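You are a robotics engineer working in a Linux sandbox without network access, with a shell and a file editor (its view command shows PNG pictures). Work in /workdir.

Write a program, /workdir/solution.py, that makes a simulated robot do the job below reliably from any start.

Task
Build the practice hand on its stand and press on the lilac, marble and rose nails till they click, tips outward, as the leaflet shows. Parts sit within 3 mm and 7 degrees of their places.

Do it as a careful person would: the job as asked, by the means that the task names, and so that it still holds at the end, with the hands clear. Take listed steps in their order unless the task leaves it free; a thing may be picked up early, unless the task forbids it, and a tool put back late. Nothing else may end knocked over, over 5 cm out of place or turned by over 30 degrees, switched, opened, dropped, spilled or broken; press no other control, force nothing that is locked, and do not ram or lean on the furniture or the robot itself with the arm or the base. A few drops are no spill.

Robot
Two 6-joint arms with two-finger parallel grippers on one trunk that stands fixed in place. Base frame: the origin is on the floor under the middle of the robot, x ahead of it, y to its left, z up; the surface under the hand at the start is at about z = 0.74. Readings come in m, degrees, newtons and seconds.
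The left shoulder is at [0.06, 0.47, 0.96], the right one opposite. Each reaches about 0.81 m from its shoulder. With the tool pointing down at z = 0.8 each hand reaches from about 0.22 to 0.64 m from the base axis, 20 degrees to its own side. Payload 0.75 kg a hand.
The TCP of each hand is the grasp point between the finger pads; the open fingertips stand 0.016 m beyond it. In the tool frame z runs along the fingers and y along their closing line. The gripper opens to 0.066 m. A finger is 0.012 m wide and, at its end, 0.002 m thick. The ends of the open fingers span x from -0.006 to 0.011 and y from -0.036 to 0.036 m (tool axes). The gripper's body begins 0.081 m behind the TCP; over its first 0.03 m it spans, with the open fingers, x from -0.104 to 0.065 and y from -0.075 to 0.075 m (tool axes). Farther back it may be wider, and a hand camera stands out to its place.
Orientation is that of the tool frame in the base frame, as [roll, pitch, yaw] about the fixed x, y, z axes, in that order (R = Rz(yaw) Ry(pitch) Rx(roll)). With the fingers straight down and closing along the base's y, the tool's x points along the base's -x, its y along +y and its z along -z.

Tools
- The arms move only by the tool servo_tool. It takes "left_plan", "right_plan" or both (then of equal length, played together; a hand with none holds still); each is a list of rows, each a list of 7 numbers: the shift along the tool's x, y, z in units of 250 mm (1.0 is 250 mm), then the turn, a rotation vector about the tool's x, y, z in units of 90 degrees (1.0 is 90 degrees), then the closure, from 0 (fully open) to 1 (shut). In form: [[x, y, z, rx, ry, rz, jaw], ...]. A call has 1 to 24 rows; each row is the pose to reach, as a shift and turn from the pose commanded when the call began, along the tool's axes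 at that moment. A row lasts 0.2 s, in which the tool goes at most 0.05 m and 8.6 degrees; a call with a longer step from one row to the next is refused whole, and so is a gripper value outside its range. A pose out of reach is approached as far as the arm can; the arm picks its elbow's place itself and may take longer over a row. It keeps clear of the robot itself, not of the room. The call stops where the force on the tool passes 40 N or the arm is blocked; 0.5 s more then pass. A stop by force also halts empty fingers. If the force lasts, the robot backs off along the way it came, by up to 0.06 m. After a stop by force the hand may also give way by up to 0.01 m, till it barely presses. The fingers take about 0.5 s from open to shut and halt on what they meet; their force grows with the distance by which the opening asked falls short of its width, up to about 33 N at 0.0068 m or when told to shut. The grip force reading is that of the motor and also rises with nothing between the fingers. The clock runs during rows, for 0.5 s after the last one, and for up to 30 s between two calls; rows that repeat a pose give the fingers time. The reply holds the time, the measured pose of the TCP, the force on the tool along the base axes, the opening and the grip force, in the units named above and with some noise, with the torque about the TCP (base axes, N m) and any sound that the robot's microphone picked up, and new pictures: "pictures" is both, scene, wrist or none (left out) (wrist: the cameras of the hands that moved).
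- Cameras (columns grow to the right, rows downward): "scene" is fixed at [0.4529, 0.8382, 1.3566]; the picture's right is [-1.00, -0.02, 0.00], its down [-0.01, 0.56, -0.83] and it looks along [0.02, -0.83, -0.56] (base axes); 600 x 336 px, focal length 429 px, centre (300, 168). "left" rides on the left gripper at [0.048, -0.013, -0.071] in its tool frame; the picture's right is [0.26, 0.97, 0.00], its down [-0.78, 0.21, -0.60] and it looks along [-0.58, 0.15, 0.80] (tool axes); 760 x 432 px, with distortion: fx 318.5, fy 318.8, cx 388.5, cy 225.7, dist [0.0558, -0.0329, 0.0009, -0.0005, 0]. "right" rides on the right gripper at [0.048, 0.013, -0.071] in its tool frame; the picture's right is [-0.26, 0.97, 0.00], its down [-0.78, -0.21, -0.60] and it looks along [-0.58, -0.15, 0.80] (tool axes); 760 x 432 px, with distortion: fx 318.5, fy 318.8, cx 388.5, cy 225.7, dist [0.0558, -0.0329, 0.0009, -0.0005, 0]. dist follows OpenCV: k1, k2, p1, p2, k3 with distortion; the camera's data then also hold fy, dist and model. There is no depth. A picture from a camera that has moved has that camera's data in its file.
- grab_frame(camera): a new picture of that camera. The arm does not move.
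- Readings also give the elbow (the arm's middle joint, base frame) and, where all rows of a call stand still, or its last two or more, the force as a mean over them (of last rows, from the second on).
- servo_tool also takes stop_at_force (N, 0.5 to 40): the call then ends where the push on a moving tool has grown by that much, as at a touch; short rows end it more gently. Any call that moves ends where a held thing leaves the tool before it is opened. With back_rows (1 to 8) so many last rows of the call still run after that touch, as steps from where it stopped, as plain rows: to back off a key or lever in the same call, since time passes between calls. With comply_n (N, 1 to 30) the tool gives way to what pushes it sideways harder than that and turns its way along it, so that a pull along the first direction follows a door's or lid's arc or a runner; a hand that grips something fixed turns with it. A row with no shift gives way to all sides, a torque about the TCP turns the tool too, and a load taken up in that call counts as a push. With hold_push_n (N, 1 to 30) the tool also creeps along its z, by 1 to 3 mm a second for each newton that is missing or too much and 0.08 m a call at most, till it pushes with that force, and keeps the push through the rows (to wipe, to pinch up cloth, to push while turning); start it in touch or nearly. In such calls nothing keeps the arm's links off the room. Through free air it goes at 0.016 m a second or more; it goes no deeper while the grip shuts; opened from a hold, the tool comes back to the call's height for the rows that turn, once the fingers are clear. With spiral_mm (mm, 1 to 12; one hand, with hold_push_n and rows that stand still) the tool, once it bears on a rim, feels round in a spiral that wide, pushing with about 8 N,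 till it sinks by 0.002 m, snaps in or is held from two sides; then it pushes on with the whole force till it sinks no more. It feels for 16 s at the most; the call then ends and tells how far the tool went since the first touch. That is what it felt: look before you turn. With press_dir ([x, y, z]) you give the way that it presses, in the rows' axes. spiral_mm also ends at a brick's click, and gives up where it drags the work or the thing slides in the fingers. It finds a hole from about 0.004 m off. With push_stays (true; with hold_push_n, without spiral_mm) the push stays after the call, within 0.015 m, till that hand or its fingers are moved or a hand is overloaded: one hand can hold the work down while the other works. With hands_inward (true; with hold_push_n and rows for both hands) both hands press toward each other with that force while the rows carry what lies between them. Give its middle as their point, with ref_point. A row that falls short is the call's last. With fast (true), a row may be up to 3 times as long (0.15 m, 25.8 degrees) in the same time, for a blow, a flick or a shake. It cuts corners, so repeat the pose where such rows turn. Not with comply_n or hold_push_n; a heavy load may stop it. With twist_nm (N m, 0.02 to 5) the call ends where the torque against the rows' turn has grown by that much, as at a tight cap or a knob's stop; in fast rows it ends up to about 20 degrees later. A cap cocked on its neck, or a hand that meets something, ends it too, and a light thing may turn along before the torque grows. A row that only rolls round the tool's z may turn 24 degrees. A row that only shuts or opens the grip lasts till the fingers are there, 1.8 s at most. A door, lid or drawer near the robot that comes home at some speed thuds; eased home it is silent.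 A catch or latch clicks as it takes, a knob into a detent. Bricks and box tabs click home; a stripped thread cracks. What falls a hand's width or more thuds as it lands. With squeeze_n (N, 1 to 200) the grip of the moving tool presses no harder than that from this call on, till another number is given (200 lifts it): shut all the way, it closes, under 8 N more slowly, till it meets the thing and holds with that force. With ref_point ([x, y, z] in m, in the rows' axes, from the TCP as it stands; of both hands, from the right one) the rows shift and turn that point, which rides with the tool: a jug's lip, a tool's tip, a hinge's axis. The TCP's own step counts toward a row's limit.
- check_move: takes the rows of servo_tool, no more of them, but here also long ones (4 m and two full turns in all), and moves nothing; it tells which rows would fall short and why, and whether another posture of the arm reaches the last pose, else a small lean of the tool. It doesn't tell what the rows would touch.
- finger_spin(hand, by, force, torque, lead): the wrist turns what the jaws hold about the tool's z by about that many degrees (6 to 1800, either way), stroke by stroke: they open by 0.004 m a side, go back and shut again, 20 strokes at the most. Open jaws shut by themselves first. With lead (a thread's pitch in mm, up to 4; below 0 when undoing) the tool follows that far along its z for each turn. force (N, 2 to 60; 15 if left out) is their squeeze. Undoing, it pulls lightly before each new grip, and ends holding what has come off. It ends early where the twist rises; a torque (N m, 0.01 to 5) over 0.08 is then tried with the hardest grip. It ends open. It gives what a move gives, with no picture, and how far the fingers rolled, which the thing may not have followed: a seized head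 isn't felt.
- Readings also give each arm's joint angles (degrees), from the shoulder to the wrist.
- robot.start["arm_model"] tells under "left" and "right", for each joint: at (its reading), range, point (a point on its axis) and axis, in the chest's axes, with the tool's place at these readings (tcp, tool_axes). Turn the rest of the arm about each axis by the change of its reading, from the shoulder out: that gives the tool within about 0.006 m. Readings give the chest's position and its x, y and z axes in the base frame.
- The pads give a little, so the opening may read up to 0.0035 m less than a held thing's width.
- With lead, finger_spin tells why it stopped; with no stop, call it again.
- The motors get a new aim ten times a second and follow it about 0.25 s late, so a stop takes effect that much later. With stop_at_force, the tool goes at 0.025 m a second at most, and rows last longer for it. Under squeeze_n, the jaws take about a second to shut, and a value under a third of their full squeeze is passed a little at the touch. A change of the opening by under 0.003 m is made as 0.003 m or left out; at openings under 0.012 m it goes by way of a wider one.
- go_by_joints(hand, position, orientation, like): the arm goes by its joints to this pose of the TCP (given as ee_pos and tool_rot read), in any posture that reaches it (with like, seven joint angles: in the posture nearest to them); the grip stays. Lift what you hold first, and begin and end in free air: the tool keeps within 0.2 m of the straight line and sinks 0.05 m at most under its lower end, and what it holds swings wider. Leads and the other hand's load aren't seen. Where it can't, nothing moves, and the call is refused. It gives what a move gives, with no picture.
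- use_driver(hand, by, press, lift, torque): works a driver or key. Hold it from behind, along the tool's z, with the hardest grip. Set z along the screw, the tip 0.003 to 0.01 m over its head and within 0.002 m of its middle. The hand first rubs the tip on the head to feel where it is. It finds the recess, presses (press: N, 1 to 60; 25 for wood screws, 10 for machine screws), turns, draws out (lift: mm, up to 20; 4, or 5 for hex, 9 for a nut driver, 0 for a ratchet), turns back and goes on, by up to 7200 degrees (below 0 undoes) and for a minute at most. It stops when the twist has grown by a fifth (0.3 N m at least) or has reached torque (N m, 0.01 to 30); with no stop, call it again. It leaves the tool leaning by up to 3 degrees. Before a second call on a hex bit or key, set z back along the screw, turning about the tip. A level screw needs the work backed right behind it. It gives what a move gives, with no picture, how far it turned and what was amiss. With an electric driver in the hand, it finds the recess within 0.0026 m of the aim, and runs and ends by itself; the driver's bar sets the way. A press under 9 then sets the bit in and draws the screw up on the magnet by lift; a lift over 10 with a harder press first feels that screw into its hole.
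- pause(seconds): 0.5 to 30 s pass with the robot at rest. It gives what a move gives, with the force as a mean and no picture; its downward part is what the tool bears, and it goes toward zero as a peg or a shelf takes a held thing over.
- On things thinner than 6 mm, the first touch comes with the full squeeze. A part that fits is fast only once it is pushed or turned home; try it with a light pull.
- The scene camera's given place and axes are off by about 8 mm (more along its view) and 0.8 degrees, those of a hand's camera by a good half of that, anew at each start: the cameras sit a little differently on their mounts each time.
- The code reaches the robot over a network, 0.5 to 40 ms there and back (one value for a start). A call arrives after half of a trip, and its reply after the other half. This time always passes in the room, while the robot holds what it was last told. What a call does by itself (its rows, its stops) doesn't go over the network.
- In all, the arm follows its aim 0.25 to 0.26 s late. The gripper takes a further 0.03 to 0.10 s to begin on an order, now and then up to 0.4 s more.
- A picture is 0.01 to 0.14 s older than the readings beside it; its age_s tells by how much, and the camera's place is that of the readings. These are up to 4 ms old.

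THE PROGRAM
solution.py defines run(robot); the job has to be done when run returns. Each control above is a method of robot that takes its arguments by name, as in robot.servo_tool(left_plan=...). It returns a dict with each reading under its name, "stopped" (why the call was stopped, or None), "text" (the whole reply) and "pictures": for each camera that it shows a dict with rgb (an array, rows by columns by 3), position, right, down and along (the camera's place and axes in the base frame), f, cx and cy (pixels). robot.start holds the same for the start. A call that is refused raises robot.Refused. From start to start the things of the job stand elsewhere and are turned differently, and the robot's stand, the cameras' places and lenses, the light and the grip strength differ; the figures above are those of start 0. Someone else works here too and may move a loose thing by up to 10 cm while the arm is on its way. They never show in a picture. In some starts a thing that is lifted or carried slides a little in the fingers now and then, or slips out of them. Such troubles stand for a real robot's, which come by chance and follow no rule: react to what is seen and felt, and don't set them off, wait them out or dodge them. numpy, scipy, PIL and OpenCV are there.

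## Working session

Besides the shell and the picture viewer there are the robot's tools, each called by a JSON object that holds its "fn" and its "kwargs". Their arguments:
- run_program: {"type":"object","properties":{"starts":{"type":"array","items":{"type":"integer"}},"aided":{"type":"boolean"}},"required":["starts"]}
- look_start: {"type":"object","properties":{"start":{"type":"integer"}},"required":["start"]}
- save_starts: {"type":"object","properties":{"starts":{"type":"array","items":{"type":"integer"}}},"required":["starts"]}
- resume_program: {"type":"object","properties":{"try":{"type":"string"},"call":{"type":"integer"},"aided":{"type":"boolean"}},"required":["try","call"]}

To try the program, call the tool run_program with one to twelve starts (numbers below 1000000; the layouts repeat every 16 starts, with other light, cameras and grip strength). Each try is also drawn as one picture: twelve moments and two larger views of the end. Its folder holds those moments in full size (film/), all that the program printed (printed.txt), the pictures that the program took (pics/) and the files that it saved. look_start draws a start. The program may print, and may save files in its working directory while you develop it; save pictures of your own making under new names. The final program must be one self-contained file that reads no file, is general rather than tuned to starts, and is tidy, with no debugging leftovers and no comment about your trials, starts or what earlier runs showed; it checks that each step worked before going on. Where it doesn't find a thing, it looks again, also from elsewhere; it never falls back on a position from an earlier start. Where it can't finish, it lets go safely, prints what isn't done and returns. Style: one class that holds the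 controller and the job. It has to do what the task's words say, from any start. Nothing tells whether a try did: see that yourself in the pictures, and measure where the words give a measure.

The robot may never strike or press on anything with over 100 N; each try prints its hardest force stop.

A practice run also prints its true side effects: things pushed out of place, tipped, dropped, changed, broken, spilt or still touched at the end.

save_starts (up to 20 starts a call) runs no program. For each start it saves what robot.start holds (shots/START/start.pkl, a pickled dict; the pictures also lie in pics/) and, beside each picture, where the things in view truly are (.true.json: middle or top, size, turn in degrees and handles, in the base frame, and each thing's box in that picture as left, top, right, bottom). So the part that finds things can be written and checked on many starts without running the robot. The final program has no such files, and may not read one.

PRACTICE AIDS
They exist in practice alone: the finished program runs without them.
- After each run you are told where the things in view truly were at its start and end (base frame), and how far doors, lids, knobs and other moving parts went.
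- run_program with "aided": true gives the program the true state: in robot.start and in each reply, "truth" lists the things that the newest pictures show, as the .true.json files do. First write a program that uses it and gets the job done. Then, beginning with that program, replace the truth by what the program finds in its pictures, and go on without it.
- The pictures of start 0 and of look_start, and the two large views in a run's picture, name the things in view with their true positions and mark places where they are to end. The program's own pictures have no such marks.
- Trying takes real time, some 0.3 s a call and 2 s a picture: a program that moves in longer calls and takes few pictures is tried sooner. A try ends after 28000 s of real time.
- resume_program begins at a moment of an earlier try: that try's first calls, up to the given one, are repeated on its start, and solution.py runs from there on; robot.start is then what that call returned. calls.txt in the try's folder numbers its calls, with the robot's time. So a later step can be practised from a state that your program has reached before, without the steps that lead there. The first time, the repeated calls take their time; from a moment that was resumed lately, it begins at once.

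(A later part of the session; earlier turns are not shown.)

```bash
cd /workdir && cat src/g_handle.py
```

```text
    # ------------------------------------------------------------ handling

    def travel(self, arm, goal):
        """Takes the hand and its load to a pose, no higher over the things on the way than is safe."""
        start, ends = self.tool(arm), (arm.q, self.joints_for(arm, goal))
        if ends[1] is None:
            raise Setback('out of reach')
        points = np.vstack([HOUSING, jaw_points(arm.width)[::3]])
        if arm.load:
            points = np.vstack([points, apply(arm.load.T, arm.load.kind.body.points)])
        obstacles = self.obstacles(arm.load)
        way = [start] + [self.true_chain(arm, q)[0] for q in self.straight(arm, *ends, 12)]
        lowest = np.array([apply(T, points)[:, 2].min() for T in way])
        for height in TABLE + np.arange(40, 130, 10) * MM:
            raised = [above(T, max(height - low, 0) / MM) for T, low in zip(way, lowest)]
            if all(self.room(apply(T, points), obstacles) > 20 for T in raised):
                break
        path = [arm.q]
        for T in [*raised[:-1:3], raised[-1], goal]:
            q = self.joints_for(arm, T, path[-1])
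            if q is not None and np.abs(q - path[-1]).max() > 0.05 * DEG:
                path += self.straight(arm, path[-1], q, 30)
        self.drive(arm, path[1:] + [ends[1]])

    def rise(self, arm, mm):
        """Lifts the hand straight up, or draws it back if it cannot reach that."""
        T = self.tool(arm)
        for goal in above(T, mm), above(T, mm / 2) @ shift(z=-mm / 2), T @ shift(z=-mm):
            if self.joints_for(arm, goal, arm.q) is not None:
                return self.move(arm, goal, 8)

    def park(self, arm):
        goal = pose((0.31, 0.36 * arm.side, 0.95)) @ DOWN
        if norm(self.tool(arm)[:3, 3] - goal[:3, 3]) > 0.05:
            self.travel(arm, goal)

    def inspect(self, target, distance, yaw=0, arm=None):
        """Looks down at a place, with the given arm or the nearer one."""
        nearer = self.left if target[1] > 0 else self.right
        for arm in [arm] if arm else (nearer, self.other(nearer)):
            goal = self.vantage(arm, np.array([*target[:2], TABLE + 0.01]), distance, -arm.side * yaw)
            if goal is not None:
                self.park(self.other(arm))
                if not arm.load:
                    self.set_jaws(arm, 66)
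                self.travel(arm, goal)
                return self.look(arm)

    def examine(self, thing):
        """Finds out whether a stray nail or cradle bar has come to lie on its back."""
        is_nail = thing.kind.group == 'nail'
        shows_underside = shows_nail_underside if is_nail else shows_cradle_underside
        upside_down = False
        for yaw in (0, 70, -50):
            view = self.inspect(self.middle(thing), 0.17 if is_nail else 0.2, yaw)
            if thing.T is None:
                return
            if view and thing.seen:
                upside_down |= shows_underside(view, inv(self.trace_camera(view.arm)[0]) @ self.where(thing))
        if upside_down != (thing.T[2, 2] < 0):
            self.declare(thing, thing.T @ (ON_ITS_BACK if is_nail else turned(thing.kind.body, DOWN)), thing.kind.doubt / 2)
        if is_nail:
            self.find_height(thing, ON_ITS_BACK if upside_down else np.eye(4))
        if thing.T is not None:
            thing.last = None

    def find_height(self, nail, side):
        """Finds out how high a stray nail lies, which shows only from low down."""
        T, spot, play = nail.T, self.low_vantage(nail), spread((2, 2, 1.5), (1, 1, 4))
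        if np.isfinite(spot.cost) and T[2, 3] < TABLE + 0.03:
            self.park(self.other(spot.arm))
            self.set_jaws(spot.arm, 66)
            self.travel(spot.arm, spot.tool)
            view, flat = self.snap(spot.arm), pose([*T[:2, 3], TABLE]) @ spin('z', np.arctan2(-T[0, 1], T[1, 1]) / DEG) @ side
            trials = [self.try_pose(view, nail, nail.kind, above(flat, height), play) for height in range(-2, 23, 4)]
            best = max(trials, key=lambda trial: trial.score * (self.room(trial.middle[None], self.obstacles(nail)) > 0.5))
            if best.score > 0.5:
                self.declare(nail, best.T, play)
                self.observe(view)

    def identify(self, finger):
        """Tells which of the loose fingers this is by its length and girth, which only close looks from above show."""
        loose = [thing for thing in self.things if thing.kind.group == 'finger' and thing.parent is None]
        kinds, scores = {thing.kind.name: thing.kind for thing in loose}, Counter()
        for yaw in (0, 70, -50) if len(kinds) > 1 else ():
            view = self.inspect(self.middle(finger), 0.2, yaw)
            if finger.T is None:
                return
            if view and finger.shown > 0.85:
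                scores.update({name: max(map(SCORE, self.try_variants(view, finger, kind))) for name, kind in kinds.items()})
                (_, best), (_, second) = scores.most_common(2)
                if best > second + 0.08:
                    break
        kind = kinds[scores.most_common(1)[0][0]] if scores else finger.kind
        if kind is not finger.kind:
            rival = min((thing for thing in loose if thing.kind is kind), key=self.trust_in)
            for thing, new in (rival, finger.kind), (finger, kind):
                if thing.T is not None:
                    self.declare(thing, thing.T @ pose(thing.kind.body.centre - new.body.centre), new.doubt / 2)
                thing.kind, thing.trust = new, 0
        finger.trust = 1

    def opening(self, tool, thing):
        """The widest that the jaws should open around a thing without touching its neighbours."""
        widths = np.minimum(thing.kind.width + np.array([9, 6] if self.lies_flat(thing) else [14, 11, 8, 6]), 66)
        return next((width for width in widths if self.jaw_room(tool, width, self.obstacles(thing)) > 1.5), widths[-1])

    def confirm(self, thing, expected):
        """Makes sure that the last look showed a thing about where it was expected."""
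        if thing.T is not None and not thing.seen and thing.shown > 0.25:
            self.lose(thing)
        if thing.T is None or np.any(np.abs(to_twist(inv(expected) @ self.where(thing))) > spread(9, 12)):
            raise Setback(f'the {thing.kind.name} is not where it was')
        if thing.parent is None and thing is not self.stand:
            self.rest(thing)

    def reach_for(self, thing, plan, aloft):
        """Brings the open jaws around a thing, looking at it twice on the way."""
        arm, expected = plan.arm, self.where(thing)
        up = expected[:3, 2] if aloft else np.array([0, 0, 1])

        def over(mm):
            return pose(up * mm * MM) @ self.where(thing) @ plan.hold

        self.set_jaws(arm, 66)
        hover = self.aim_camera(arm, over(0), self.middle(thing), 0.155 + thing.kind.body.radius / 3)
        self.travel(arm, hover if self.joints_for(arm, hover) is not None else over(50))
        self.loosen(thing, spread((2, 2, 0.5), (1, 1, 3)))
        view = self.look(arm)
        if thing.T is not None and thing.parent is None and thing is not self.stand and thing.shown > 0.8:
            self.reconsider(view, thing)
        self.confirm(thing, expected)
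        height = next((mm for mm in (22, 30, 38) if self.room(apply(over(mm), jaw_points(66)), self.obstacles()) > 6), 46)
        self.move(arm, over(38 if aloft else height), 10)
        self.look(arm)
        self.confirm(thing, expected)
        self.set_jaws(arm, 45 if plan.grip.askew else self.opening(over(0), thing))
        self.settle(arm, over(height - 6), within=(1, 1, 1.5 if aloft else 3))
        if self.lies_flat(thing):
            # the pads have to rest on the surface to get low enough
            self.move(arm, over(5), 5)
            self.look(arm)
            self.confirm(thing, expected)
            self.settle(arm, over(4), TIP[:3, 3], (0.8, 0.8, 0.8), tries=6)
            self.bear_down(arm, over(0), 7)
            self.relax(arm)
        else:
            self.move(arm, over(2), 5)
            self.settle(arm, over(0), TIP[:3, 3], (0.8, 0.8, 0.7), tries=6)

    def lies_flat(self, thing):
        return thing.kind.group == 'nail' and self.middle(thing)[2] < TABLE + 0.016

    def on_post(self, thing):
        return thing.kind.group == 'nail' and thing.parent is None and 0.016 < self.middle(thing)[2] - TABLE < 0.026

    def grasp(self, thing, plan):
        """Takes hold of a thing on the table or in the other hand."""
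        arm, aloft = plan.arm, self.other(plan.arm).load is thing
        if not aloft:
            self.park(self.other(arm))
        self.used[arm.name, id(plan.grip)] += 1
        self.reach_for(thing, plan, aloft)
        self.set_jaws(arm, 0)
        if not (arm.width > 4 and (plan.grip.askew or thing is self.stand or abs(arm.width + 1 - thing.kind.width) < 3 + thing.kind.width / 15)):
            self.set_jaws(arm, arm.width + 25)
            if self.lies_flat(thing):
                self.lose(thing)
            raise Setback(f'the jaws did not close on the {thing.kind.name} as they should')
        if thing.kind.group == 'nail':
            # its sloping flanks would shoot it out of a hard grip
            self.slacken(arm, NAIL_SQUEEZE)
        if self.on_post(thing):
            self.fixtures.append((POST, self.where(thing)))
        self.hand_over(thing, arm)
        arm.load, pads = thing, inv(thing.T) @ TIP
        self.loosen(thing, spread((0.7, 2, 0.7), (4, 1.5, 4)), pads)
        if not plan.grip.askew:
            # the pads centre a part and square it up
            A, noise = np.zeros((3, len(self.doubt))), np.diag([0.6 * MM, 1.5 * DEG, 1.5 * DEG]) ** 2
            A[:, thing.slots] = adjoint(inv(pads))[1::2]
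            self.correct(A, inv(noise), solve(noise, to_twist(inv(plan.hold @ TIP) @ pads)[1::2]), 0)

    def draw_out(self, arm):
        """Draws a held nail out sideways from under what would be in the way of lifting it."""
        T, obstacles = self.tool(arm), self.obstacles(arm.load)
        points = apply(T, np.vstack([apply(arm.load.T, arm.load.kind.body.points), jaw_points(arm.width)]))

        def cost(slide):
            way = [shift(*slide / 2, 3)] + [shift(*slide, mm) for mm in range(3, 40, 6)]
            return norm(slide) / 12 - min(0, *(self.room(apply(at, points), obstacles) for at in way))

        slide = min((mm * spin('z', yaw)[:2, 0] for mm in (0, 8, 16, 24) for yaw in range(0, 360, 30)), key=cost)
        if slide.any():
            self.move(arm, shift(*slide, 2) @ T, 4)

    def push_out(self, thing):
        """Pushes a part that cannot be gripped where it lies a little way with shut jaws."""
        plan, expected = self.plan_push(thing), self.where(thing)
        if np.isfinite(plan.cost):
            arm = plan.arm
            self.park(self.other(arm))
            self.set_jaws(arm, 66)
            self.travel(arm, plan.tool @ shift(z=-55))
            self.look(arm)
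            self.confirm(thing, expected)
            goal = pose(self.middle(thing) - apply(expected, thing.kind.body.centre)) @ plan.tool
            self.set_jaws(arm, 0)
            for mm in 30, 6:
                self.move(arm, goal @ shift(z=-mm), 5)
                self.settle(arm, goal @ shift(z=-mm), TIP[:3, 3], (1, 1, 1.5), tries=4)
            self.move(arm, goal, 3)
            self.bear_down(arm, goal, 5)
            self.move(arm, pose(plan.slide) @ above(self.tool(arm), -1), 3)
            self.move(arm, self.tool(arm) @ shift(z=-40), 8)
            thing.T = pose(plan.slide) @ thing.T
        self.lose(thing)

    def pass_over(self, thing, plan):
        """Offers the held part to the other hand; puts it back if that does not take it."""
        giver, taker, origin = plan.arm, plan.then.arm, self.tool(plan.arm)
        try:
            self.rise(giver, 30)
            self.travel(giver, plan.air @ plan.hold)
            self.look(giver)
            self.grasp(thing, plan.then)
        except Setback:
            self.draw_back(taker)
            if giver.load:
                self.put_down(giver, origin)
            raise
        self.release(giver, giver.width + 14)
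        self.draw_back(giver)

    def draw_back(self, arm):
        self.move(arm, self.tool(arm) @ shift(z=-45), 8)
        self.park(arm)

    def reconsider(self, view, thing):
        """Tries whether a close picture shows a thing turned otherwise."""
        own, *rivals = self.try_variants(view, thing, thing.kind)
        best = max(rivals, key=SCORE)
        if best.score > max(own.score + 0.04, 0.5):
            self.lose(thing)
            self.adopt(best)

    def let_go(self, arm, parent=None, rise=35):
        thing = arm.load
        self.relax(arm)
        width = 66 if thing is self.stand else max(self.opening(self.tool(arm), thing), arm.width + 7)
        self.hand_over(thing, parent)
        if thing.kind.group == 'nail':
            # the pads guide it as it falls
            self.release(arm, arm.width + 4)
            self.set_jaws(arm, width)
        else:
            # around a finger, wider jaws could wedge between the cradle bar's dividers
            self.release(arm, thing.kind.width + 4.2 if thing.kind.group == 'finger' else width)
        self.rise(arm, rise)
        self.set_jaws(arm, 66)

    def put_down(self, arm, tool):
        """Sets the held part down with the tool at this pose and finds out how it lies."""
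        thing = arm.load
        self.travel(arm, above(tool, 12))
        self.settle(arm, above(tool, 8), within=(3, 3, 1.5), tries=3)
        low = max(0.5, (apply(tool @ thing.T, thing.kind.body.points)[:, 2].min() - apply(tool, jaw_points(arm.width))[:, 2].min()) / MM + PAD_BEYOND_TIP)
        self.move(arm, above(tool, low + 0.5), 4)
        self.settle(arm, above(tool, low), TIP[:3, 3], (3, 3, 1), tries=3)
        if thing.kind.group == 'nail':
            self.bear_down(arm, tool, 6)
        self.let_go(arm)
        self.lose(thing)
        self.inspect(apply(thing.last, thing.kind.body.centre), 0.19, 30, arm)

    def set_aside(self, arm, step=None):
        """Puts a part down that cannot be fitted as it is held."""
        thing = arm.load
        take = np.array([[0 if one is arm else np.inf] for one in self.arms])
        give = np.minimum(self.fitting_costs(step, thing), 50) if step else np.zeros((2, len(thing.kind.grips)))
        plan = self.plan_relay(thing, ([Bag(T=inv(thing.T))], take), (thing.kind.grips, give))
        if np.isinf(plan.cost):
            low = apply(self.where(thing), thing.kind.body.points)
            drop = next(mm for mm in range(400) if self.room(low - (0, 0, mm * MM), self.obstacles(thing)) < 3 or low[:, 2].min() - mm * MM < TABLE)
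            plan.put = above(self.tool(arm), -drop)
        self.put_down(arm, plan.put)
```

```bash
cd /workdir && cat src/h_job.py
```

```text
    # ------------------------------------------------------------ the job

    def work(self):
        return list(self.steps.values())[1:]

    def survey(self):
        """Looks over the table from several sides with each hand, which also calibrates the arms."""
        views = []
        for arm in self.arms:
            self.calibrate_camera(self.view_of(arm, self.robot.start['pictures'][arm.name]))
        self.park(self.left)
        for tour, arm in enumerate((self.right, self.left, self.right)):
            if tour == 2 and len(self.known()) >= len(self.things) - 1:
                break
            for x, y, distance, yaw, pitch in SURVEY:
                self.set_jaws(arm, 66 if yaw else 20)
                turn = spin('z', yaw * arm.side) @ spin('y', -pitch) @ DOWN
                self.travel(arm, self.aim_camera(arm, turn, (x, y * arm.side, TABLE), distance))
                views.append(self.snap(arm))
                self.calibrate_camera(views[-1])
                self.observe(views[-1])
                self.discover(views[-1])
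            self.park(arm)
        for thing in self.known()[::-1]:
            if thing is not self.stand:
                self.rest(thing)
        self.fixtures += [(POST, self.where(thing)) for thing in self.known() if self.on_post(thing)]
        self.map_table(views)

    def find(self, kind):
        """The loose things of a kind; looks for a lost one where it was last, and if none is known all over the table."""
        def found():
            return [thing for thing in self.known() if thing.kind is kind and not any(step.thing is thing and step.done for step in self.work())]

        places = list(product((0.33, 0.46, 0.58), (0.04, -0.12, -0.26, -0.4, 0.2, 0.36)))
        for last in [apply(T, kind.body.centre) for T in self.lost_at(kind)]:
            places.sort(key=lambda place: norm(place - last[:2]))
            for distance, yaw in (0.26, 0), (0.22, 80), (0.22, -60):
                if self.lost_at(kind):
                    self.inspect(last, distance, yaw)
        for thing in self.things:
            if not found() and kind.group == thing.kind.group == 'finger' and thing.parent is None and 0 <= self.trust_in(thing) < 1:
                self.identify(thing)
        for yaw, place in product((10, 80), places):
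            if not found():
                self.inspect(place, 0.26, yaw)
        if not found():
            raise LookupError(f'no {kind.name} is to be seen')
        return found()

    def place_stand(self):
        """Pulls the stand nearer, by its key or a bare peg, if the work on it would be hard to reach."""
        self.find(STAND)
        move, T = self.best_stand_shift(), self.where(self.stand)
        if not move.any():
            return
        grips = STAND.grips + ([] if self.steps['cradle bar'].done else PEG_GRIPS)
        costs = sum(self.strains(self.stand, grips, at) for at in (T, pose(move) @ T)) + [grip.cost for grip in grips]
        plan = self.cheapest(costs + [[20 * bool(arm.load)] for arm in self.arms], grips)
        if np.isinf(plan.cost):
            return
        if plan.arm.load:
            self.set_aside(plan.arm)
            return self.place_stand()
        self.grasp(self.stand, plan)
        self.move(plan.arm, pose(move * (1 + 0.005 / norm(move))) @ self.tool(plan.arm), 5)
        self.let_go(plan.arm)
        self.declare(self.stand, pose([*self.stand.T[:2, 3], TABLE]) @ spin('z', heading(self.stand.T)), FLAT / 2)
        self.review(plan.arm)

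    def misfit(self, step, thing):
        """A part's shift (mm) and turn (degrees) from its seat."""
        return to_twist(inv(self.seat_of(step)) @ self.where(thing)) / spread(1, 1)

    def engaged(self, step, thing):
        """Whether a finger has its peg in its socket, or a nail lies on its finger."""
        off = self.misfit(step, thing)
        if step.kind.group == 'nail':
            return norm(off[:2]) < 8 and off[2] < 3
        return step.kind.group == 'finger' and -step.fit.depth + 2 < off[1] < 5 and norm(off[[0, 2]]) < 5 and norm(off[3:]) < 15

    def choose(self, step):
        """The loose part to use for a step, once it is clear what it is and how it lies, and the plan for taking it."""
        for _ in range(6):
            things = self.find(step.kind)
            engaged = [thing for thing in things if self.engaged(step, thing)]
            strays = [thing for thing in things if step.kind.group in ('nail', 'cradle') and thing.last is not None]
            if strays:
                self.examine(strays[0])
                continue
            thing, plan = min(((thing, self.plan(step, thing)) for thing in engaged or things), key=lambda option: option[1].cost)
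            if step.kind.group != 'finger' or engaged or thing.trust == 1:
                return thing, plan
            self.identify(thing)
        raise Setback(f'the {step.kind.name} cannot be made out')

    def fetch(self, step):
        """Takes the part for a step in a grip that can fit it, by way of a free spot if need be."""
        for _ in range(4):
            thing, plan = self.choose(step)
            if np.isinf(plan.cost):
                self.push_out(thing)
                raise Setback(f'the {thing.kind.name} could not be gripped as it lay')
            low = self.lies_flat(thing)
            self.grasp(thing, plan)
            if low:
                self.draw_out(plan.arm)
            if plan.then:
                self.pass_over(thing, plan)
                return plan.then.arm
            if plan.put is None:
                return plan.arm
            self.put_down(plan.arm, plan.put)
        raise Setback(f'the {step.kind.name} does not come to lie as it should')

    def station(self, step, arm, offset):
        """The tool pose that has the held part this far (mm) from its seat."""
        return self.seat_of(step) @ shift(*offset) @ inv(arm.load.T)

    def align(self, step, arm, offset, across, along, tries):
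        """Brings the engaging point of the held part to a station, to so many millimetres across and along its way."""
        return self.settle(arm, self.station(step, arm, offset), apply(arm.load.T, np.array(step.fit.point) * MM),
                           np.where(step.fit.out, along, across), self.seat_of(step)[:3, :3], tries)

    def work_in_sight(self):
        return any(thing.seen for thing in (self.stand, *self.family(self.stand)))

    def watch(self, arm, play=0.0):
        """Looks at the held part and the stand, which may have slid by so many millimetres."""
        self.loosen(self.stand, spread((play, play, 0), (0, 0, play / 2)))
        self.look(arm)
        if not self.work_in_sight():
            raise Setback('the stand is not where it was')
        if arm.load.seen is False and arm.load.shown > 0.27:
            raise Setback(f'the {arm.load.kind.name} is not in the jaws as it was')

    def present(self, step, arm):
        """Carries the held part to the last station before its seat."""
        self.rise(arm, 15)
        self.look(arm)
        if np.isinf(self.strain(arm, self.station(step, arm, step.fit.way[1]), arm.width, self.obstacles(arm.load))):
            self.set_aside(arm, step)
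            raise Setback(f'the {step.kind.name} cannot be fitted as it lies in the jaws')
        for finger in self.family(self.stand):
            if finger.kind.group == 'finger':
                self.loosen(finger, FINGER_PLAY, shift(y=8))
        seen = False
        for go, offset, play in zip((self.travel, self.move), step.fit.way, (1, 0)):
            go(arm, self.station(step, arm, offset))
            self.watch(arm, play)
            seen = seen or step.on.thing.seen
        if step.kind.group == 'nail' and not seen:
            raise Setback(f'the {step.on.name} is not where it was')

    def gap(self, step, thing):
        """How far (mm) a part still has to go along its way."""
        off = self.misfit(step, thing)
        return (off[:3] + np.cross(off[3:] * DEG, step.fit.point)) @ step.fit.out

    def enter(self, step, arm):
        """Feels the held part into the mouth of its seat."""
        out, depth = step.fit.out, step.fit.depth
        for a, b in ((0, 0), (0, 0), (0, 1), (1, 0)) if step.failures % 2 == 0 else ((0, 0), (0, 0), (0, -1), (-1, 0)):
            aside = 1.1 * np.array([a, b * abs(out[2]), b * abs(out[1])])
            aside[2] += self.align(step, arm, out * (depth + 2) + aside, 0.5, 1, 10) * (1 - out[2])
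            self.move(arm, self.station(step, arm, out * (depth - 2.5) + aside), 3)
            self.align(step, arm, out * (depth - 2.5) + aside, 0.6, 2, 3)
            self.move(arm, self.station(step, arm, out * (depth - 8)), 3)
            self.watch(arm, 2.5)
            if self.gap(step, arm.load) < depth - 4.2:
                return
            self.move(arm, self.station(step, arm, out * (depth + 2)), 3)
            self.watch(arm, 0.5)
        self.move(arm, self.station(step, arm, step.fit.way[1]))
        raise Setback(f'the {step.name} did not go in')

    def slide_in(self, step, arm):
        """Slides the held cradle bar, palm or finger into its seat."""
        if not self.engaged(step, arm.load):
            self.present(step, arm)
            self.enter(step, arm)
        for _ in range(3):
            self.move(arm, self.station(step, arm, -step.fit.out), 3)
            if step.kind is CRADLE:
                self.bear_down(arm, self.station(step, arm, (0, 0, 0)), 10)
                self.relax(arm)
            self.watch(arm, 1.5)
            if self.gap(step, arm.load) < 1:
                break
        self.let_go(arm, step.on.thing)
        self.loosen(step.thing, spread(1, 2))

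    def lay_on(self, step, arm):
        """Lays the held nail on its finger; it is let go only right over the middle, as it would glance off elsewhere."""
        nail, finger = arm.load, step.on.thing
        self.present(step, arm)
        for round_ in range(6):
            self.align(step, arm, NAIL_RELEASE, np.array([0.45, 0.75, 0]), 1, 8)
            self.loosen(finger, FINGER_PLAY / 2, shift(y=8))
            self.watch(arm)
            off = self.misfit(step, nail) - np.r_[NAIL_RELEASE, 0, 0, 0]
            if (finger.seen or round_ > 1) and np.all(np.abs(off) < np.array([0.6, 0.8, 1.1, 4, 4, 2.5]) * (1 + round_ / 12)):
                break
        else:
            raise Setback(f'the {step.name} does not come to hang over its finger')
        self.let_go(arm, finger, 15)
        self.loosen(finger, FINGER_PULL, shift(y=8))
        flat = shift(*nail.T[:2, 3] / MM, step.seat[2, 3] / MM + NAIL_PROUD) @ spin('z', heading(nail.T))
        self.declare(nail, flat, spread((1, 1, 0.3), (1, 1, 5)), finger)

    def look_on_finger(self, step):
        """Looks whether a nail that has gone missing lies on the finger that it was meant for."""
        finger, play = step.on.thing, spread((2, 3, 1), (3, 3, 10))
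        for yaw in 20, -50:
            nail = next((thing for thing in self.things if thing.kind is step.kind and thing.T is None), None)
            if nail is None:
                return
            self.loosen(finger, FINGER_PULL, shift(y=8))
            view = self.inspect(self.seat_of(step)[:3, 3], 0.2, yaw)
            if view and nail.T is None and finger.T is not None:
                poses = [step.seat @ shift(z=NAIL_PROUD) @ spin('z', turn) for turn in range(0, 360, 30)]
                best = max((self.try_pose(view, nail, nail.kind, T, play, finger) for T in poses), key=SCORE)
                if best.score > 0.6:
                    self.declare(nail, best.fitted, play / 2, finger)
                    self.observe(view)
                    step.thing, nail.last = nail, None

    def hold_palm(self, arm, palm, hold):
        """Holds the palm down, as a push on a fingertip would lever it off its key."""
        self.set_jaws(arm, 66)
        self.travel(arm, above(self.where(palm) @ hold, 30))
        self.look(arm)
        self.set_jaws(arm, 0)
        goal = self.where(palm) @ hold
        self.move(arm, above(goal, 3), 5)
        self.settle(arm, above(goal, 1), TIP[:3, 3], (2, 2, 1.5), tries=4)
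        self.bear_down(arm, goal, 26)

    def press_on(self, step):
        """Presses on the laid nail with shut jaws till it clicks."""
        nail, plan = step.thing, self.plan_press(step.thing)
        if np.isinf(plan.cost):
            raise Setback(f'the {step.name} cannot be pressed as the stand is placed')
        arm, helper = plan.arm, self.other(plan.arm)
        self.used[arm.name, id(plan.press)] += 1
        if norm(to_twist(inv(self.tool(arm)) @ plan.tool) / spread(30, 8)) > 1:
            self.park(helper)
            self.travel(arm, above(plan.tool, 18))
            self.look(arm)
        self.hold_palm(helper, nail.parent.parent, plan.hold.T)
        self.set_jaws(arm, 0)
        self.move(arm, above(self.pressing_pose(nail, plan.tool), 6))
        self.loosen(self.stand, spread((0.7, 0.7, 0), (0, 0, 0.3)))
        self.look(arm)
        if abs(self.misfit(step, nail)[5]) > 6:
            raise Setback(f'the {step.name} lies askew')
        goal = self.pressing_pose(nail, plan.tool)
        self.settle(arm, above(goal, 1), lowest_corner(goal), (0.7, 0.9, 1), self.where(nail)[:3, :3])
        self.move(arm, above(goal, -2), 3)
        self.bear_down(arm, goal, 37, lambda: self.clicks)
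        if self.clicks:
            step.done, nail.T = True, nail.T @ shift(z=-NAIL_PROUD)
        for hand in arm, helper:
            self.rise(hand, 25)
            self.set_jaws(hand, 66)
        self.park(helper)
        if not self.clicks:
            if step.failures % 2:
                nail.last = self.where(nail)
                self.undo(step)
            raise Setback(f'the {step.name} did not click')

    def sits(self, step, tolerance=2.5):
        """Whether a part was seen in its seat, as far as the last look showed it."""
        off = self.misfit(step, step.thing)
        middle = off[:3] + np.cross(off[3:] * DEG, step.kind.body.centre / MM)
        return step.thing.seen is not False and norm(middle) < tolerance and norm(off[3:]) < 5

    def install(self, step):
        """Fits a part and makes sure that it sits; a nail that already lies in its place is only pressed on."""
        self.clicks = 0
        if step.kind.group == 'nail' and step.failures:
            self.look_on_finger(step)
        if not (step.thing and step.thing.parent is step.on.thing and step.thing.seen and self.sits(step)):
            self.undo(step)
            if not any(later.done for later in self.work()[1:]) and not any(arm.load and arm.load.kind is PALM for arm in self.arms):
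                self.place_stand()
            arm = next((arm for arm in self.arms if arm.load), None) or self.fetch(step)
            step.thing = arm.load
            if step.kind.group == 'nail':
                self.lay_on(step, arm)
            else:
                self.slide_in(step, arm)
            self.loosen(self.stand, spread((1, 1, 0), (0, 0, 0.5)))
            self.look_at_seat(arm, step)
            if not self.sits(step):
                self.review(arm)
                if not self.sits(step):
                    raise Setback(f'the {step.name} does not sit in its place')
        if step.kind.group == 'nail':
            self.press_on(step)
        step.done = True
        self.trust_seat(step)

    def trust_seat(self, step):
        """Takes in that a part in its seat has little play."""
        A, noise = np.zeros((6, len(self.doubt))), np.diag(step.fit.play ** 2)
        A[:, step.thing.slots] = np.eye(6)
        self.correct(A, inv(noise), solve(noise, to_twist(inv(step.thing.T) @ step.seat)), 0)

    def undo(self, step):
        """Takes a part as loose again."""
        thing, step.thing, step.done = step.thing, None, False
        if thing and thing.parent is step.on.thing:
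            self.hand_over(thing, None)
            if thing.seen is False:
                self.lose(thing)

    def review(self, arm=None, yaw=45):
        """Looks at the stand and all that is on it from farther away."""
        if self.stand.T is not None:
            self.loosen(self.stand, FLAT / 3)
            for thing in self.family(self.stand):
                self.loosen(thing, spread(0.7, 1))
            self.inspect(apply(self.where(self.stand), (0, -0.03, 0)), 0.24, yaw, arm)
            if self.stand.seen is False and self.stand.shown > 0.6 or not self.work_in_sight():
                self.lose(self.stand)
        self.find(STAND)

    def audit(self, arm=None, yaw=45):
        """Reviews the work; a fitted part that three looks from different sides miss has left its seat."""
        missed = [step for step in self.work() if step.done]
        for turn in (0, -50, 45):
            if missed or not turn:
                self.review(arm, yaw + turn)
                missed = [step for step in missed if not step.thing.seen and (turn or step.thing.seen is False and step.thing.shown > 0.4)]
        for step in missed[::-1]:
            if not (step.kind.group == 'nail' and any(step.on is other for other in missed)):
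                self.undo(step)

    def recover(self, step):
        """Gets both hands clear after a setback; keeps a part in the jaws only for a second try."""
        if step.on and step.kind.group == 'nail' and self.clicks:
            step.done = True
        for arm in sorted(self.arms, key=lambda arm: apply(self.tool(arm), TIP[:3, 3])[0]):
            self.relax(arm)
            if arm.load is self.stand:
                self.let_go(arm)
            elif arm.load and self.engaged(step, arm.load):
                self.let_go(arm)
            elif apply(self.tool(arm), TIP[:3, 3])[2] < TABLE + 0.075:
                self.rise(arm, 30)
        for arm in self.arms:
            if arm.load and (arm.load.seen is False or step.failures % 3 == 0):
                self.park(self.other(arm))
                self.set_aside(arm, step)
        self.audit()

    def next_step(self):
        return next((step for step in self.work() if not step.done), None)

    def attempt(self, step, action):
        """Tries something till it works or another step has become due, up to a limit."""
        due, troubled = self.next_step(), False
        self.used.clear()
        while step.failures < 12 and self.reply['t'] < PATIENCE:
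            try:
                if troubled:
                    self.recover(step)
                if self.next_step() is due:
                    action()
                return
            except Setback as trouble:
                print(f'{step.name}: {trouble}')
                step.failures += 1
                troubled = True
        raise LookupError(f'the {step.name} could not be put in place')

    def check(self, tolerance):
        """Looks the finished hand over with each camera; a finger that has crept out by so many millimetres is fitted again."""
        fingers = [step for step in self.work() if step.kind.group == 'finger']
        for step in fingers:
            self.loosen(step.thing, spread((0.3, 2.5, 0.3), 0.5))
        for arm in self.arms:
            self.audit(arm, 20)
        for step in fingers:
            if step.done and step.on.done and not self.sits(step, tolerance):
                self.undo(step)

    def build(self):
        for tolerance in 2.4, 2.8, 3.2:
            while step := self.next_step():
                self.attempt(step, lambda: self.install(step))
            self.attempt(self.steps['stand'], lambda: self.check(tolerance))
            if not self.next_step():
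                break

    def withdraw(self, arm):
        """Lays down what a hand still holds and takes it clear of the work."""
        for _ in range(3):
            try:
                self.relax(arm)
                if arm.load:
                    self.set_aside(arm)
                return self.park(arm)
            except Setback as trouble:
                print(trouble)

    def run(self):
        try:
            self.attempt(self.steps['stand'], self.survey)
            self.build()
        except LookupError as trouble:
            print(trouble)
        finally:
            for arm in self.arms:
                self.withdraw(arm)
        missing = [step.name for step in self.work() if not step.done]
        print('Not done: ' + ', '.join(missing) if missing else 'The hand is built and all five nails have clicked.')
```

```bash
cd /workdir && cat src/e_see.py
```

```text
    # ------------------------------------------------------------ knowing where things are
    # One Kalman filter holds the errors of both arms and cameras and the pose of each thing in its parent's frame.

    def forget_play(self, arm, kept):
        """The local part of an arm's error changes as the arm moves."""
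        slots = arm.slots[15:21]
        arm.errors[15:21] *= kept
        self.doubt[slots] *= kept
        self.doubt[:, slots] *= kept
        self.doubt[slots, slots] += (1 - kept ** 2) * WOBBLE ** 2

    def trace(self, item):
        """Pose of an arm's tool or of a thing, and how the filter's state twists it."""
        A = np.zeros((6, len(self.doubt)))
        if item is None:
            return np.eye(4), A
        if item is self.left or item is self.right:
            A[:, item.slots] = self.error_basis(*self.chain(item, item.q))
            return self.tool(item), A
        if item.T is None:
            raise Setback(f'the {item.kind.name} is lost from sight')
        T, A = self.trace(item.parent)
        A = adjoint(inv(item.T)) @ A
        A[:, item.slots] += np.eye(6)
        return T @ item.T, A

    def where(self, thing):
        return self.trace(thing)[0]

    def middle(self, thing):
        return apply(self.where(thing), thing.kind.body.centre)

    def trace_camera(self, arm):
        T, A = self.trace(arm)
        mount = arm.mount @ from_twist(arm.errors[21:])
        A = adjoint(inv(mount)) @ A
        A[:, arm.slots[21:]] += np.eye(6)
        return T @ mount, A

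    def correct(self, A, H, pull, noise):
        """Takes in evidence (information H, pull) about the twists A @ state, which also have their own noise."""
        gain = self.doubt @ A.T @ inv(np.eye(len(H)) + H @ (A @ self.doubt @ A.T + noise))
        step = gain @ pull
        self.doubt -= gain @ H @ A @ self.doubt
        self.doubt = (self.doubt + self.doubt.T) / 2
        for arm in self.arms:
            arm.errors += step[arm.slots]
        for thing in self.known():
            thing.T = thing.T @ from_twist(step[thing.slots])

    def family(self, parent):
        """All things that move with a thing or an arm, or with None all those on the table."""
        children = [thing for thing in self.things if thing.T is not None and thing.parent is parent]
        return [member for child in children for member in (child, *self.family(child))]

    def known(self):
        return self.family(None) + self.family(self.left) + self.family(self.right)

    def lose(self, thing):
        thing.last = self.where(thing)
        thing.T = thing.parent = None

    def lost_at(self, kind):
        """The poses at which the lost things of a kind were last."""
        return [thing.last for thing in self.things if thing.kind is kind and thing.T is None and thing.last is not None]

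    def loosen(self, thing, deviations, frame=None):
        """Allows for the thing having been moved, about its middle or about a frame given in its own."""
        about = adjoint(pose(thing.kind.body.centre) if frame is None else frame)
        self.doubt[np.ix_(thing.slots, thing.slots)] += about * deviations ** 2 @ about.T

    def declare(self, thing, T, deviations, parent=None, frame=None):
        """Starts afresh on where a thing is."""
        thing.T, thing.parent = T, parent
        self.doubt[thing.slots] = self.doubt[:, thing.slots] = 0
        self.loosen(thing, deviations, frame)

    def hand_over(self, thing, parent):
        """From now on the thing moves with this parent."""
        (T, A), (base, B) = self.trace(thing), self.trace(parent)
        thing.T, thing.parent = inv(base) @ T, parent
        change = np.eye(len(self.doubt))
        change[thing.slots] = A - adjoint(inv(thing.T)) @ B
        self.doubt = change @ self.doubt @ change.T

    def rest(self, thing):
        """If a thing seems to lie flat on the table, a board, the stand or a post, takes that as exact."""
        T, A = self.trace(thing)
        A = (np.kron(np.eye(2), T[:3, :3]) @ A)[2:5]
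        noise = np.diag([0.25 * MM, 0.5 * DEG, 0.5 * DEG]) ** 2
        doubt = A @ self.doubt @ A.T + noise
        tilt = np.cross(T[:3, 2], (0, 0, 1))[:2]
        heights = list(thing.kind.lies)
        if self.stand.T is not None and self.room(pose((*self.middle(thing)[:2], TABLE))[None, :3, 3], [(STAND.body, self.stand.T)]) < 10:
            heights.append(heights[1] + 10)
        gaps = [np.r_[TABLE + height * MM - T[2, 3], tilt] for height in heights]
        odds = np.array([gap @ solve(doubt, gap) for gap in gaps])
        if T[2, 2] > 0.9 and odds.min() < 25 and np.sum(odds < max(odds.min() + 6, odds.min() ** 2 / 3)) == 1:
            self.correct(A, inv(noise), solve(noise, gaps[odds.argmin()]), 0)

    # ------------------------------------------------------------ seeing

    def snap(self, arm):
        reply = self.send(arm, [arm.aim], pictures='wrist')
        return self.view_of(arm, reply['pictures'].get(arm.name) or self.robot.grab_frame(camera=arm.name)['pictures'][arm.name])

    def view_of(self, arm, picture):
        arm.tint = arm.tint or camera_tint(picture['rgb'])
        view = develop(picture, arm.tint)
        view.arm, view.q, view.width = arm, arm.q, arm.width
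        return view

    def jaws_in(self, camera, shapes, arms):
        return [(shapes[side], inv(camera) @ self.tool(arm) @ shift(y=side * arm.width / 2))
                for arm in arms for side in (1, -1)]

    def scene(self, camera, things):
        """The jaws and these things in a camera's frame."""
        return self.jaws_in(camera, JAW_COVERS, self.arms) + [(thing.kind.body, inv(camera) @ self.where(thing)) for thing in things]

    def calibrate_camera(self, view):
        """Finds how the camera sits on its hand from the outline of the jaws."""
        arm = view.arm
        camera, camera_A = self.trace_camera(arm)
        tool, tool_A = self.trace(arm)
        jaws = self.jaws_in(camera, JAWS, [arm])
        A = np.vstack([adjoint(inv(T)) @ (adjoint(inv(camera) @ tool) @ tool_A - camera_A) for _, T in jaws])
        noise = np.diag(np.tile(spread(0.05, 0.05), 2) ** 2)
        fit = align(view, jaws, [], A @ self.doubt @ A.T + noise)
        if fit.hits.min() > 0.5:
            self.correct(A, fit.H, fit.pull, noise)

    def match(self, view, things, widely=False):
        """Fits things to a picture, from where they are believed to be."""
        camera, camera_A = self.trace_camera(view.arm)
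        traced = [self.trace(thing) for thing in things]
        bodies = [(thing.kind.body, inv(camera) @ T) for thing, (T, _) in zip(things, traced)]
        A = np.vstack([own - adjoint(inv(T)) @ camera_A for (_, own), (_, T) in zip(traced, bodies)])
        noise = np.diag(np.tile(MODEL_SPREAD, len(things)) ** 2)
        others = [thing for thing in self.known() if not any(thing is one for one in things)]
        fit = align(view, bodies, self.scene(camera, others), A @ self.doubt @ A.T + noise, widely)
        fit.evidence, fit.widely = (A, fit.H, fit.pull, noise), widely
        return fit

    def observe(self, view):
        """Refines all that is known by a picture; notes for each thing whether it was there (None: not in view)."""
        camera = self.trace_camera(view.arm)[0]
        scene = self.scene(camera, self.known())
        in_view = []
        for thing, (body, T) in zip(self.known(), scene[4:]):
            thing.seen = None
            if len(outline(view, body, T, scene).J) >= 15:
                in_view.append(thing)
        things = in_view
        while things:
            fit = self.match(view, things)
            if fit.score < 0.7:
                wide = self.match(view, things, True)
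                fit = wide if wide.score > fit.score + 0.05 else fit
            for thing, hit, rim in zip(things, fit.hits, fit.rims):
                thing.hit, thing.shown, thing.seen = hit, rim.shown, bool(hit > 0.4)
                thing.trust = max(thing.trust, hit * (rim.shown > 0.8))
            if all(thing.seen for thing in things):
                self.correct(*fit.evidence)
                break
            things = [thing for thing in things if thing.seen]
        for thing in in_view:
            if thing.hit < 0.55 and thing.shown > 0.25 and not any(arm.load is thing for arm in self.arms):
                self.follow_nudge(view, thing)
        for thing in in_view:
            if thing.T is not None and thing.parent is None and thing is not self.stand and not self.family(thing):
                if not thing.seen and thing.shown > 0.6 or self.is_double(thing):
                    self.lose(thing)

    def follow_nudge(self, view, thing):
        """Tries whether a thing that fits its picture badly has been pushed a little."""
        before = self.doubt.copy()
        self.loosen(thing, spread((2.5, 2.5, 0.3), (0.3, 0.3, 3)))
        fit = self.match(view, [thing], True)
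        if fit.hits[0] > max(thing.hit + 0.12, 0.55):
            self.correct(*fit.evidence)
            thing.hit, thing.seen = fit.hits[0], True
        else:
            self.doubt = before

    def is_double(self, thing):
        """Whether a thing is believed to lie where a like thing, which fits better, is."""
        middles = apply(self.where(thing), thing.kind.body.middles)
        return any(other is not thing and other.kind.group == thing.kind.group and other.seen and other.hit >= thing.hit
                   and distance_to(other.kind.body, apply(inv(self.where(other)), middles)) < -MM for other in self.known())

    def look(self, arm):
        view = self.snap(arm)
        if arm.load:
            self.follow_load(view)
        self.observe(view)
        self.discover(view)
        return view

    def try_pose(self, view, thing, kind, T, deviations, parent=None, frame=None):
        """How well a picture bears out that a thing is of this kind and at about this pose; changes nothing."""
        kept = thing.kind, thing.T, thing.parent, self.doubt.copy()
        thing.kind = kind
        self.declare(thing, T, deviations, parent, frame)
        fit = max((self.match(view, [thing, *self.family(thing)], widely) for widely in {False, kind is STAND}), key=SCORE)
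        rim = fit.rims[0]
        score = np.mean([hit for hit, own in zip(fit.hits, fit.rims) if len(own.J) > 15]) if len(rim.J) > 15 else 0
        if kind is STAND and score and len(fit.rims) == 1:
            marks = rim.tone == GREY
            found = nearest_edge(*find_edges(view, rim, 4), np.zeros(len(marks)), 2.0)[1][marks]
            score = min(score, 0.2 + found.sum() / max(len(found), 20))
        middle = apply(self.where(thing) @ from_twist(fit.twists[0]), kind.body.centre)
        thing.kind, thing.T, thing.parent, self.doubt = kept
        return Bag(score=score, shown=rim.shown, T=T, fitted=T @ from_twist(fit.twists[0]), kind=kind, middle=middle,
                   view=view, widely=fit.widely)

    def try_variants(self, view, thing, kind):
        """Tries a loose thing as one of this kind, as it is believed to lie and in the poses that look much alike."""
        T = thing.T @ pose(thing.kind.body.centre - kind.body.centre)
        return [self.try_pose(view, thing, kind, T @ variant, kind.doubt / 2) for variant in (np.eye(4), *kind.variants)]

    def try_instead(self, view, thing, hit, poses, play, frame=None):
        """Takes the best of some other poses for a thing if a picture clearly prefers it."""
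        best = max((self.try_pose(view, thing, thing.kind, T, play, thing.parent, frame) for T in poses), key=SCORE)
        if best.score > max(hit + 0.08, 0.58):
            self.declare(thing, best.fitted, play / 2, thing.parent, frame)
            thing.hit, thing.seen = best.score, True

    def follow_load(self, view):
        """Allows for a held thing having slid or swung between the pads."""
        thing = view.arm.load
        pads, play = inv(thing.T) @ TIP, spread((3, 0.4, 3), (1, 6, 1))
        self.loosen(thing, play / (6 if thing.kind.group == 'nail' else 3), pads)
        hit = self.match(view, [thing]).hits[0]
        if hit < max(thing.hit - 0.06, 0.45):
            slides = [shift(x=x) @ TIP @ spin('y', swing) @ inv(TIP) for x, swing in product((0, 7, -7), (0, 15, -15))]
            self.try_instead(view, thing, hit, [slide @ thing.T for slide in slides], play, pads)

    def look_at_seat(self, arm, step):
        """Looks at a part that has been let go on its seat, where a nail may have swung round."""
        view, thing = self.look(arm), step.thing
        if step.kind.group == 'nail' and thing.seen is not None and thing.hit < 0.62:
            turns = [thing.T @ spin('z', yaw) for yaw in range(-80, 81, 20)]
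            self.try_instead(view, thing, thing.hit, turns, spread((3, 3, 1), (3, 3, 8)))

    def guesses(self, view, kind, most):
        """Poses at which a picture might show a missing thing; the far-fetched ones come with a score that they must beat."""
        camera = self.trace_camera(view.arm)[0]
        scene = self.scene(camera, [thing for thing in self.known() if thing is not self.stand])
        found = [(T, 0.6) for T in self.lost_at(kind)]
        for glaring in {False, kind is PALM and view.glare.mean() > 0.01}:
            found += [(T, 0.55 * glaring) for T in candidates(view, camera, scene, kind, most, self.leaflet, glaring)]
        return found

    def discover(self, view):
        """Looks in a picture for things that have not been found; like things compete for each place."""
        for group in GROUPS:
            members = [thing for thing in self.things if thing.kind.group == group]
            spare = next((thing for thing in members if thing.T is None), None)
            if spare is None or self.leaflet is None and spare is not self.stand:
                continue
            trials, eye = [], self.trace_camera(view.arm)[0][:3, 3]
            for kind in kinds_like(spare.kind):
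                for T, least in self.guesses(view, kind, len(members) + 1):
                    variants = [np.eye(4)] + (kind.variants if group != 'finger' else [])
                    *others, best = sorted((self.try_pose(view, spare, kind, T @ variant, kind.doubt) for variant in variants), key=SCORE)
                    if best.score > (others[-1].score + 0.1 if kind is STAND else least):
                        trials.append(best)
            taken = [self.middle(thing) for thing in self.known() if thing.kind.group == group]
            for trial in sorted(trials, key=SCORE, reverse=True):
                sight = (trial.middle - eye) / norm(trial.middle - eye)
                if trial.score > 0.5 and all(norm(np.cross(sight, other - trial.middle)) > 0.014 for other in taken):
                    taken.append(trial.middle)
                    stray = group == 'nail' and self.lost_at(trial.kind) and trial.score > 0.6
                    if trial.shown > (0.4 if len(members) == 1 else 0.65 if stray else 0.9):
                        self.adopt(trial)

    def trust_in(self, thing):
        """How sure it is that a thing is what it is taken for: 1 once identified, else how well it has fitted a picture."""
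        return -1 if thing.T is None else thing.trust

    def adopt(self, trial):
        """Gives a place to a lost thing of the kind seen there, or to one that has fitted its own place worse."""
        loose = [thing for thing in self.things if thing.kind is trial.kind and thing.parent is None]
        thing = min(loose, key=self.trust_in, default=None)
        if thing and self.trust_in(thing) < trial.score - 0.06:
            self.declare(thing, trial.T, thing.kind.doubt)
            self.correct(*self.match(trial.view, [thing, *self.family(thing)], trial.widely).evidence)
            thing.seen, thing.hit, thing.trust, thing.shown = True, trial.score, trial.score, trial.shown
            if thing is self.stand and self.leaflet is None:
                self.leaflet = thing.T[:2, 3] + (0.12, 0.03)

    def map_table(self, views):
        """Finds the table's front edge and the boards on it."""
        grid = 0.003
        xs, ys = np.arange(0.14, 0.66, grid), np.arange(-0.42, 0.48, grid)
        floor = np.stack(np.broadcast_arrays(xs[:, None], ys, TABLE + 0.002), -1)
        votes = 0
        for view in views:
            mount = view.arm.mount @ from_twist(view.arm.errors[21:])
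            camera = self.true_chain(view.arm, view.q)[0] @ mount
            jaws = [(JAW_COVERS[side], inv(mount) @ shift(y=side * view.width / 2)) for side in (1, -1)]
            votes = votes + floor_votes(view, camera, jaws + [(body, inv(camera) @ T) for body, T in self.obstacles()], floor)
        ends = votes[0].sum(1) * (xs < 0.42)
        self.table_edge = xs[ends >= 0.6 * ends.max()].max()
        patches = cv2.morphologyEx(np.uint8((votes[1] > 0) & (xs[:, None] > self.table_edge)), cv2.MORPH_OPEN, np.ones((3, 3)))
        for contour in cv2.findContours(patches, cv2.RETR_EXTERNAL, cv2.CHAIN_APPROX_SIMPLE)[0]:
            corners = (cv2.boxPoints(cv2.minAreaRect(contour))[:, ::-1] * grid + (xs[0], ys[0])) / MM
            if cv2.contourArea(contour) * grid ** 2 > 0.005:
                self.fixtures.append((shape((prism(corners, TABLE / MM, TABLE / MM + 6), BOARD)), np.eye(4)))
```

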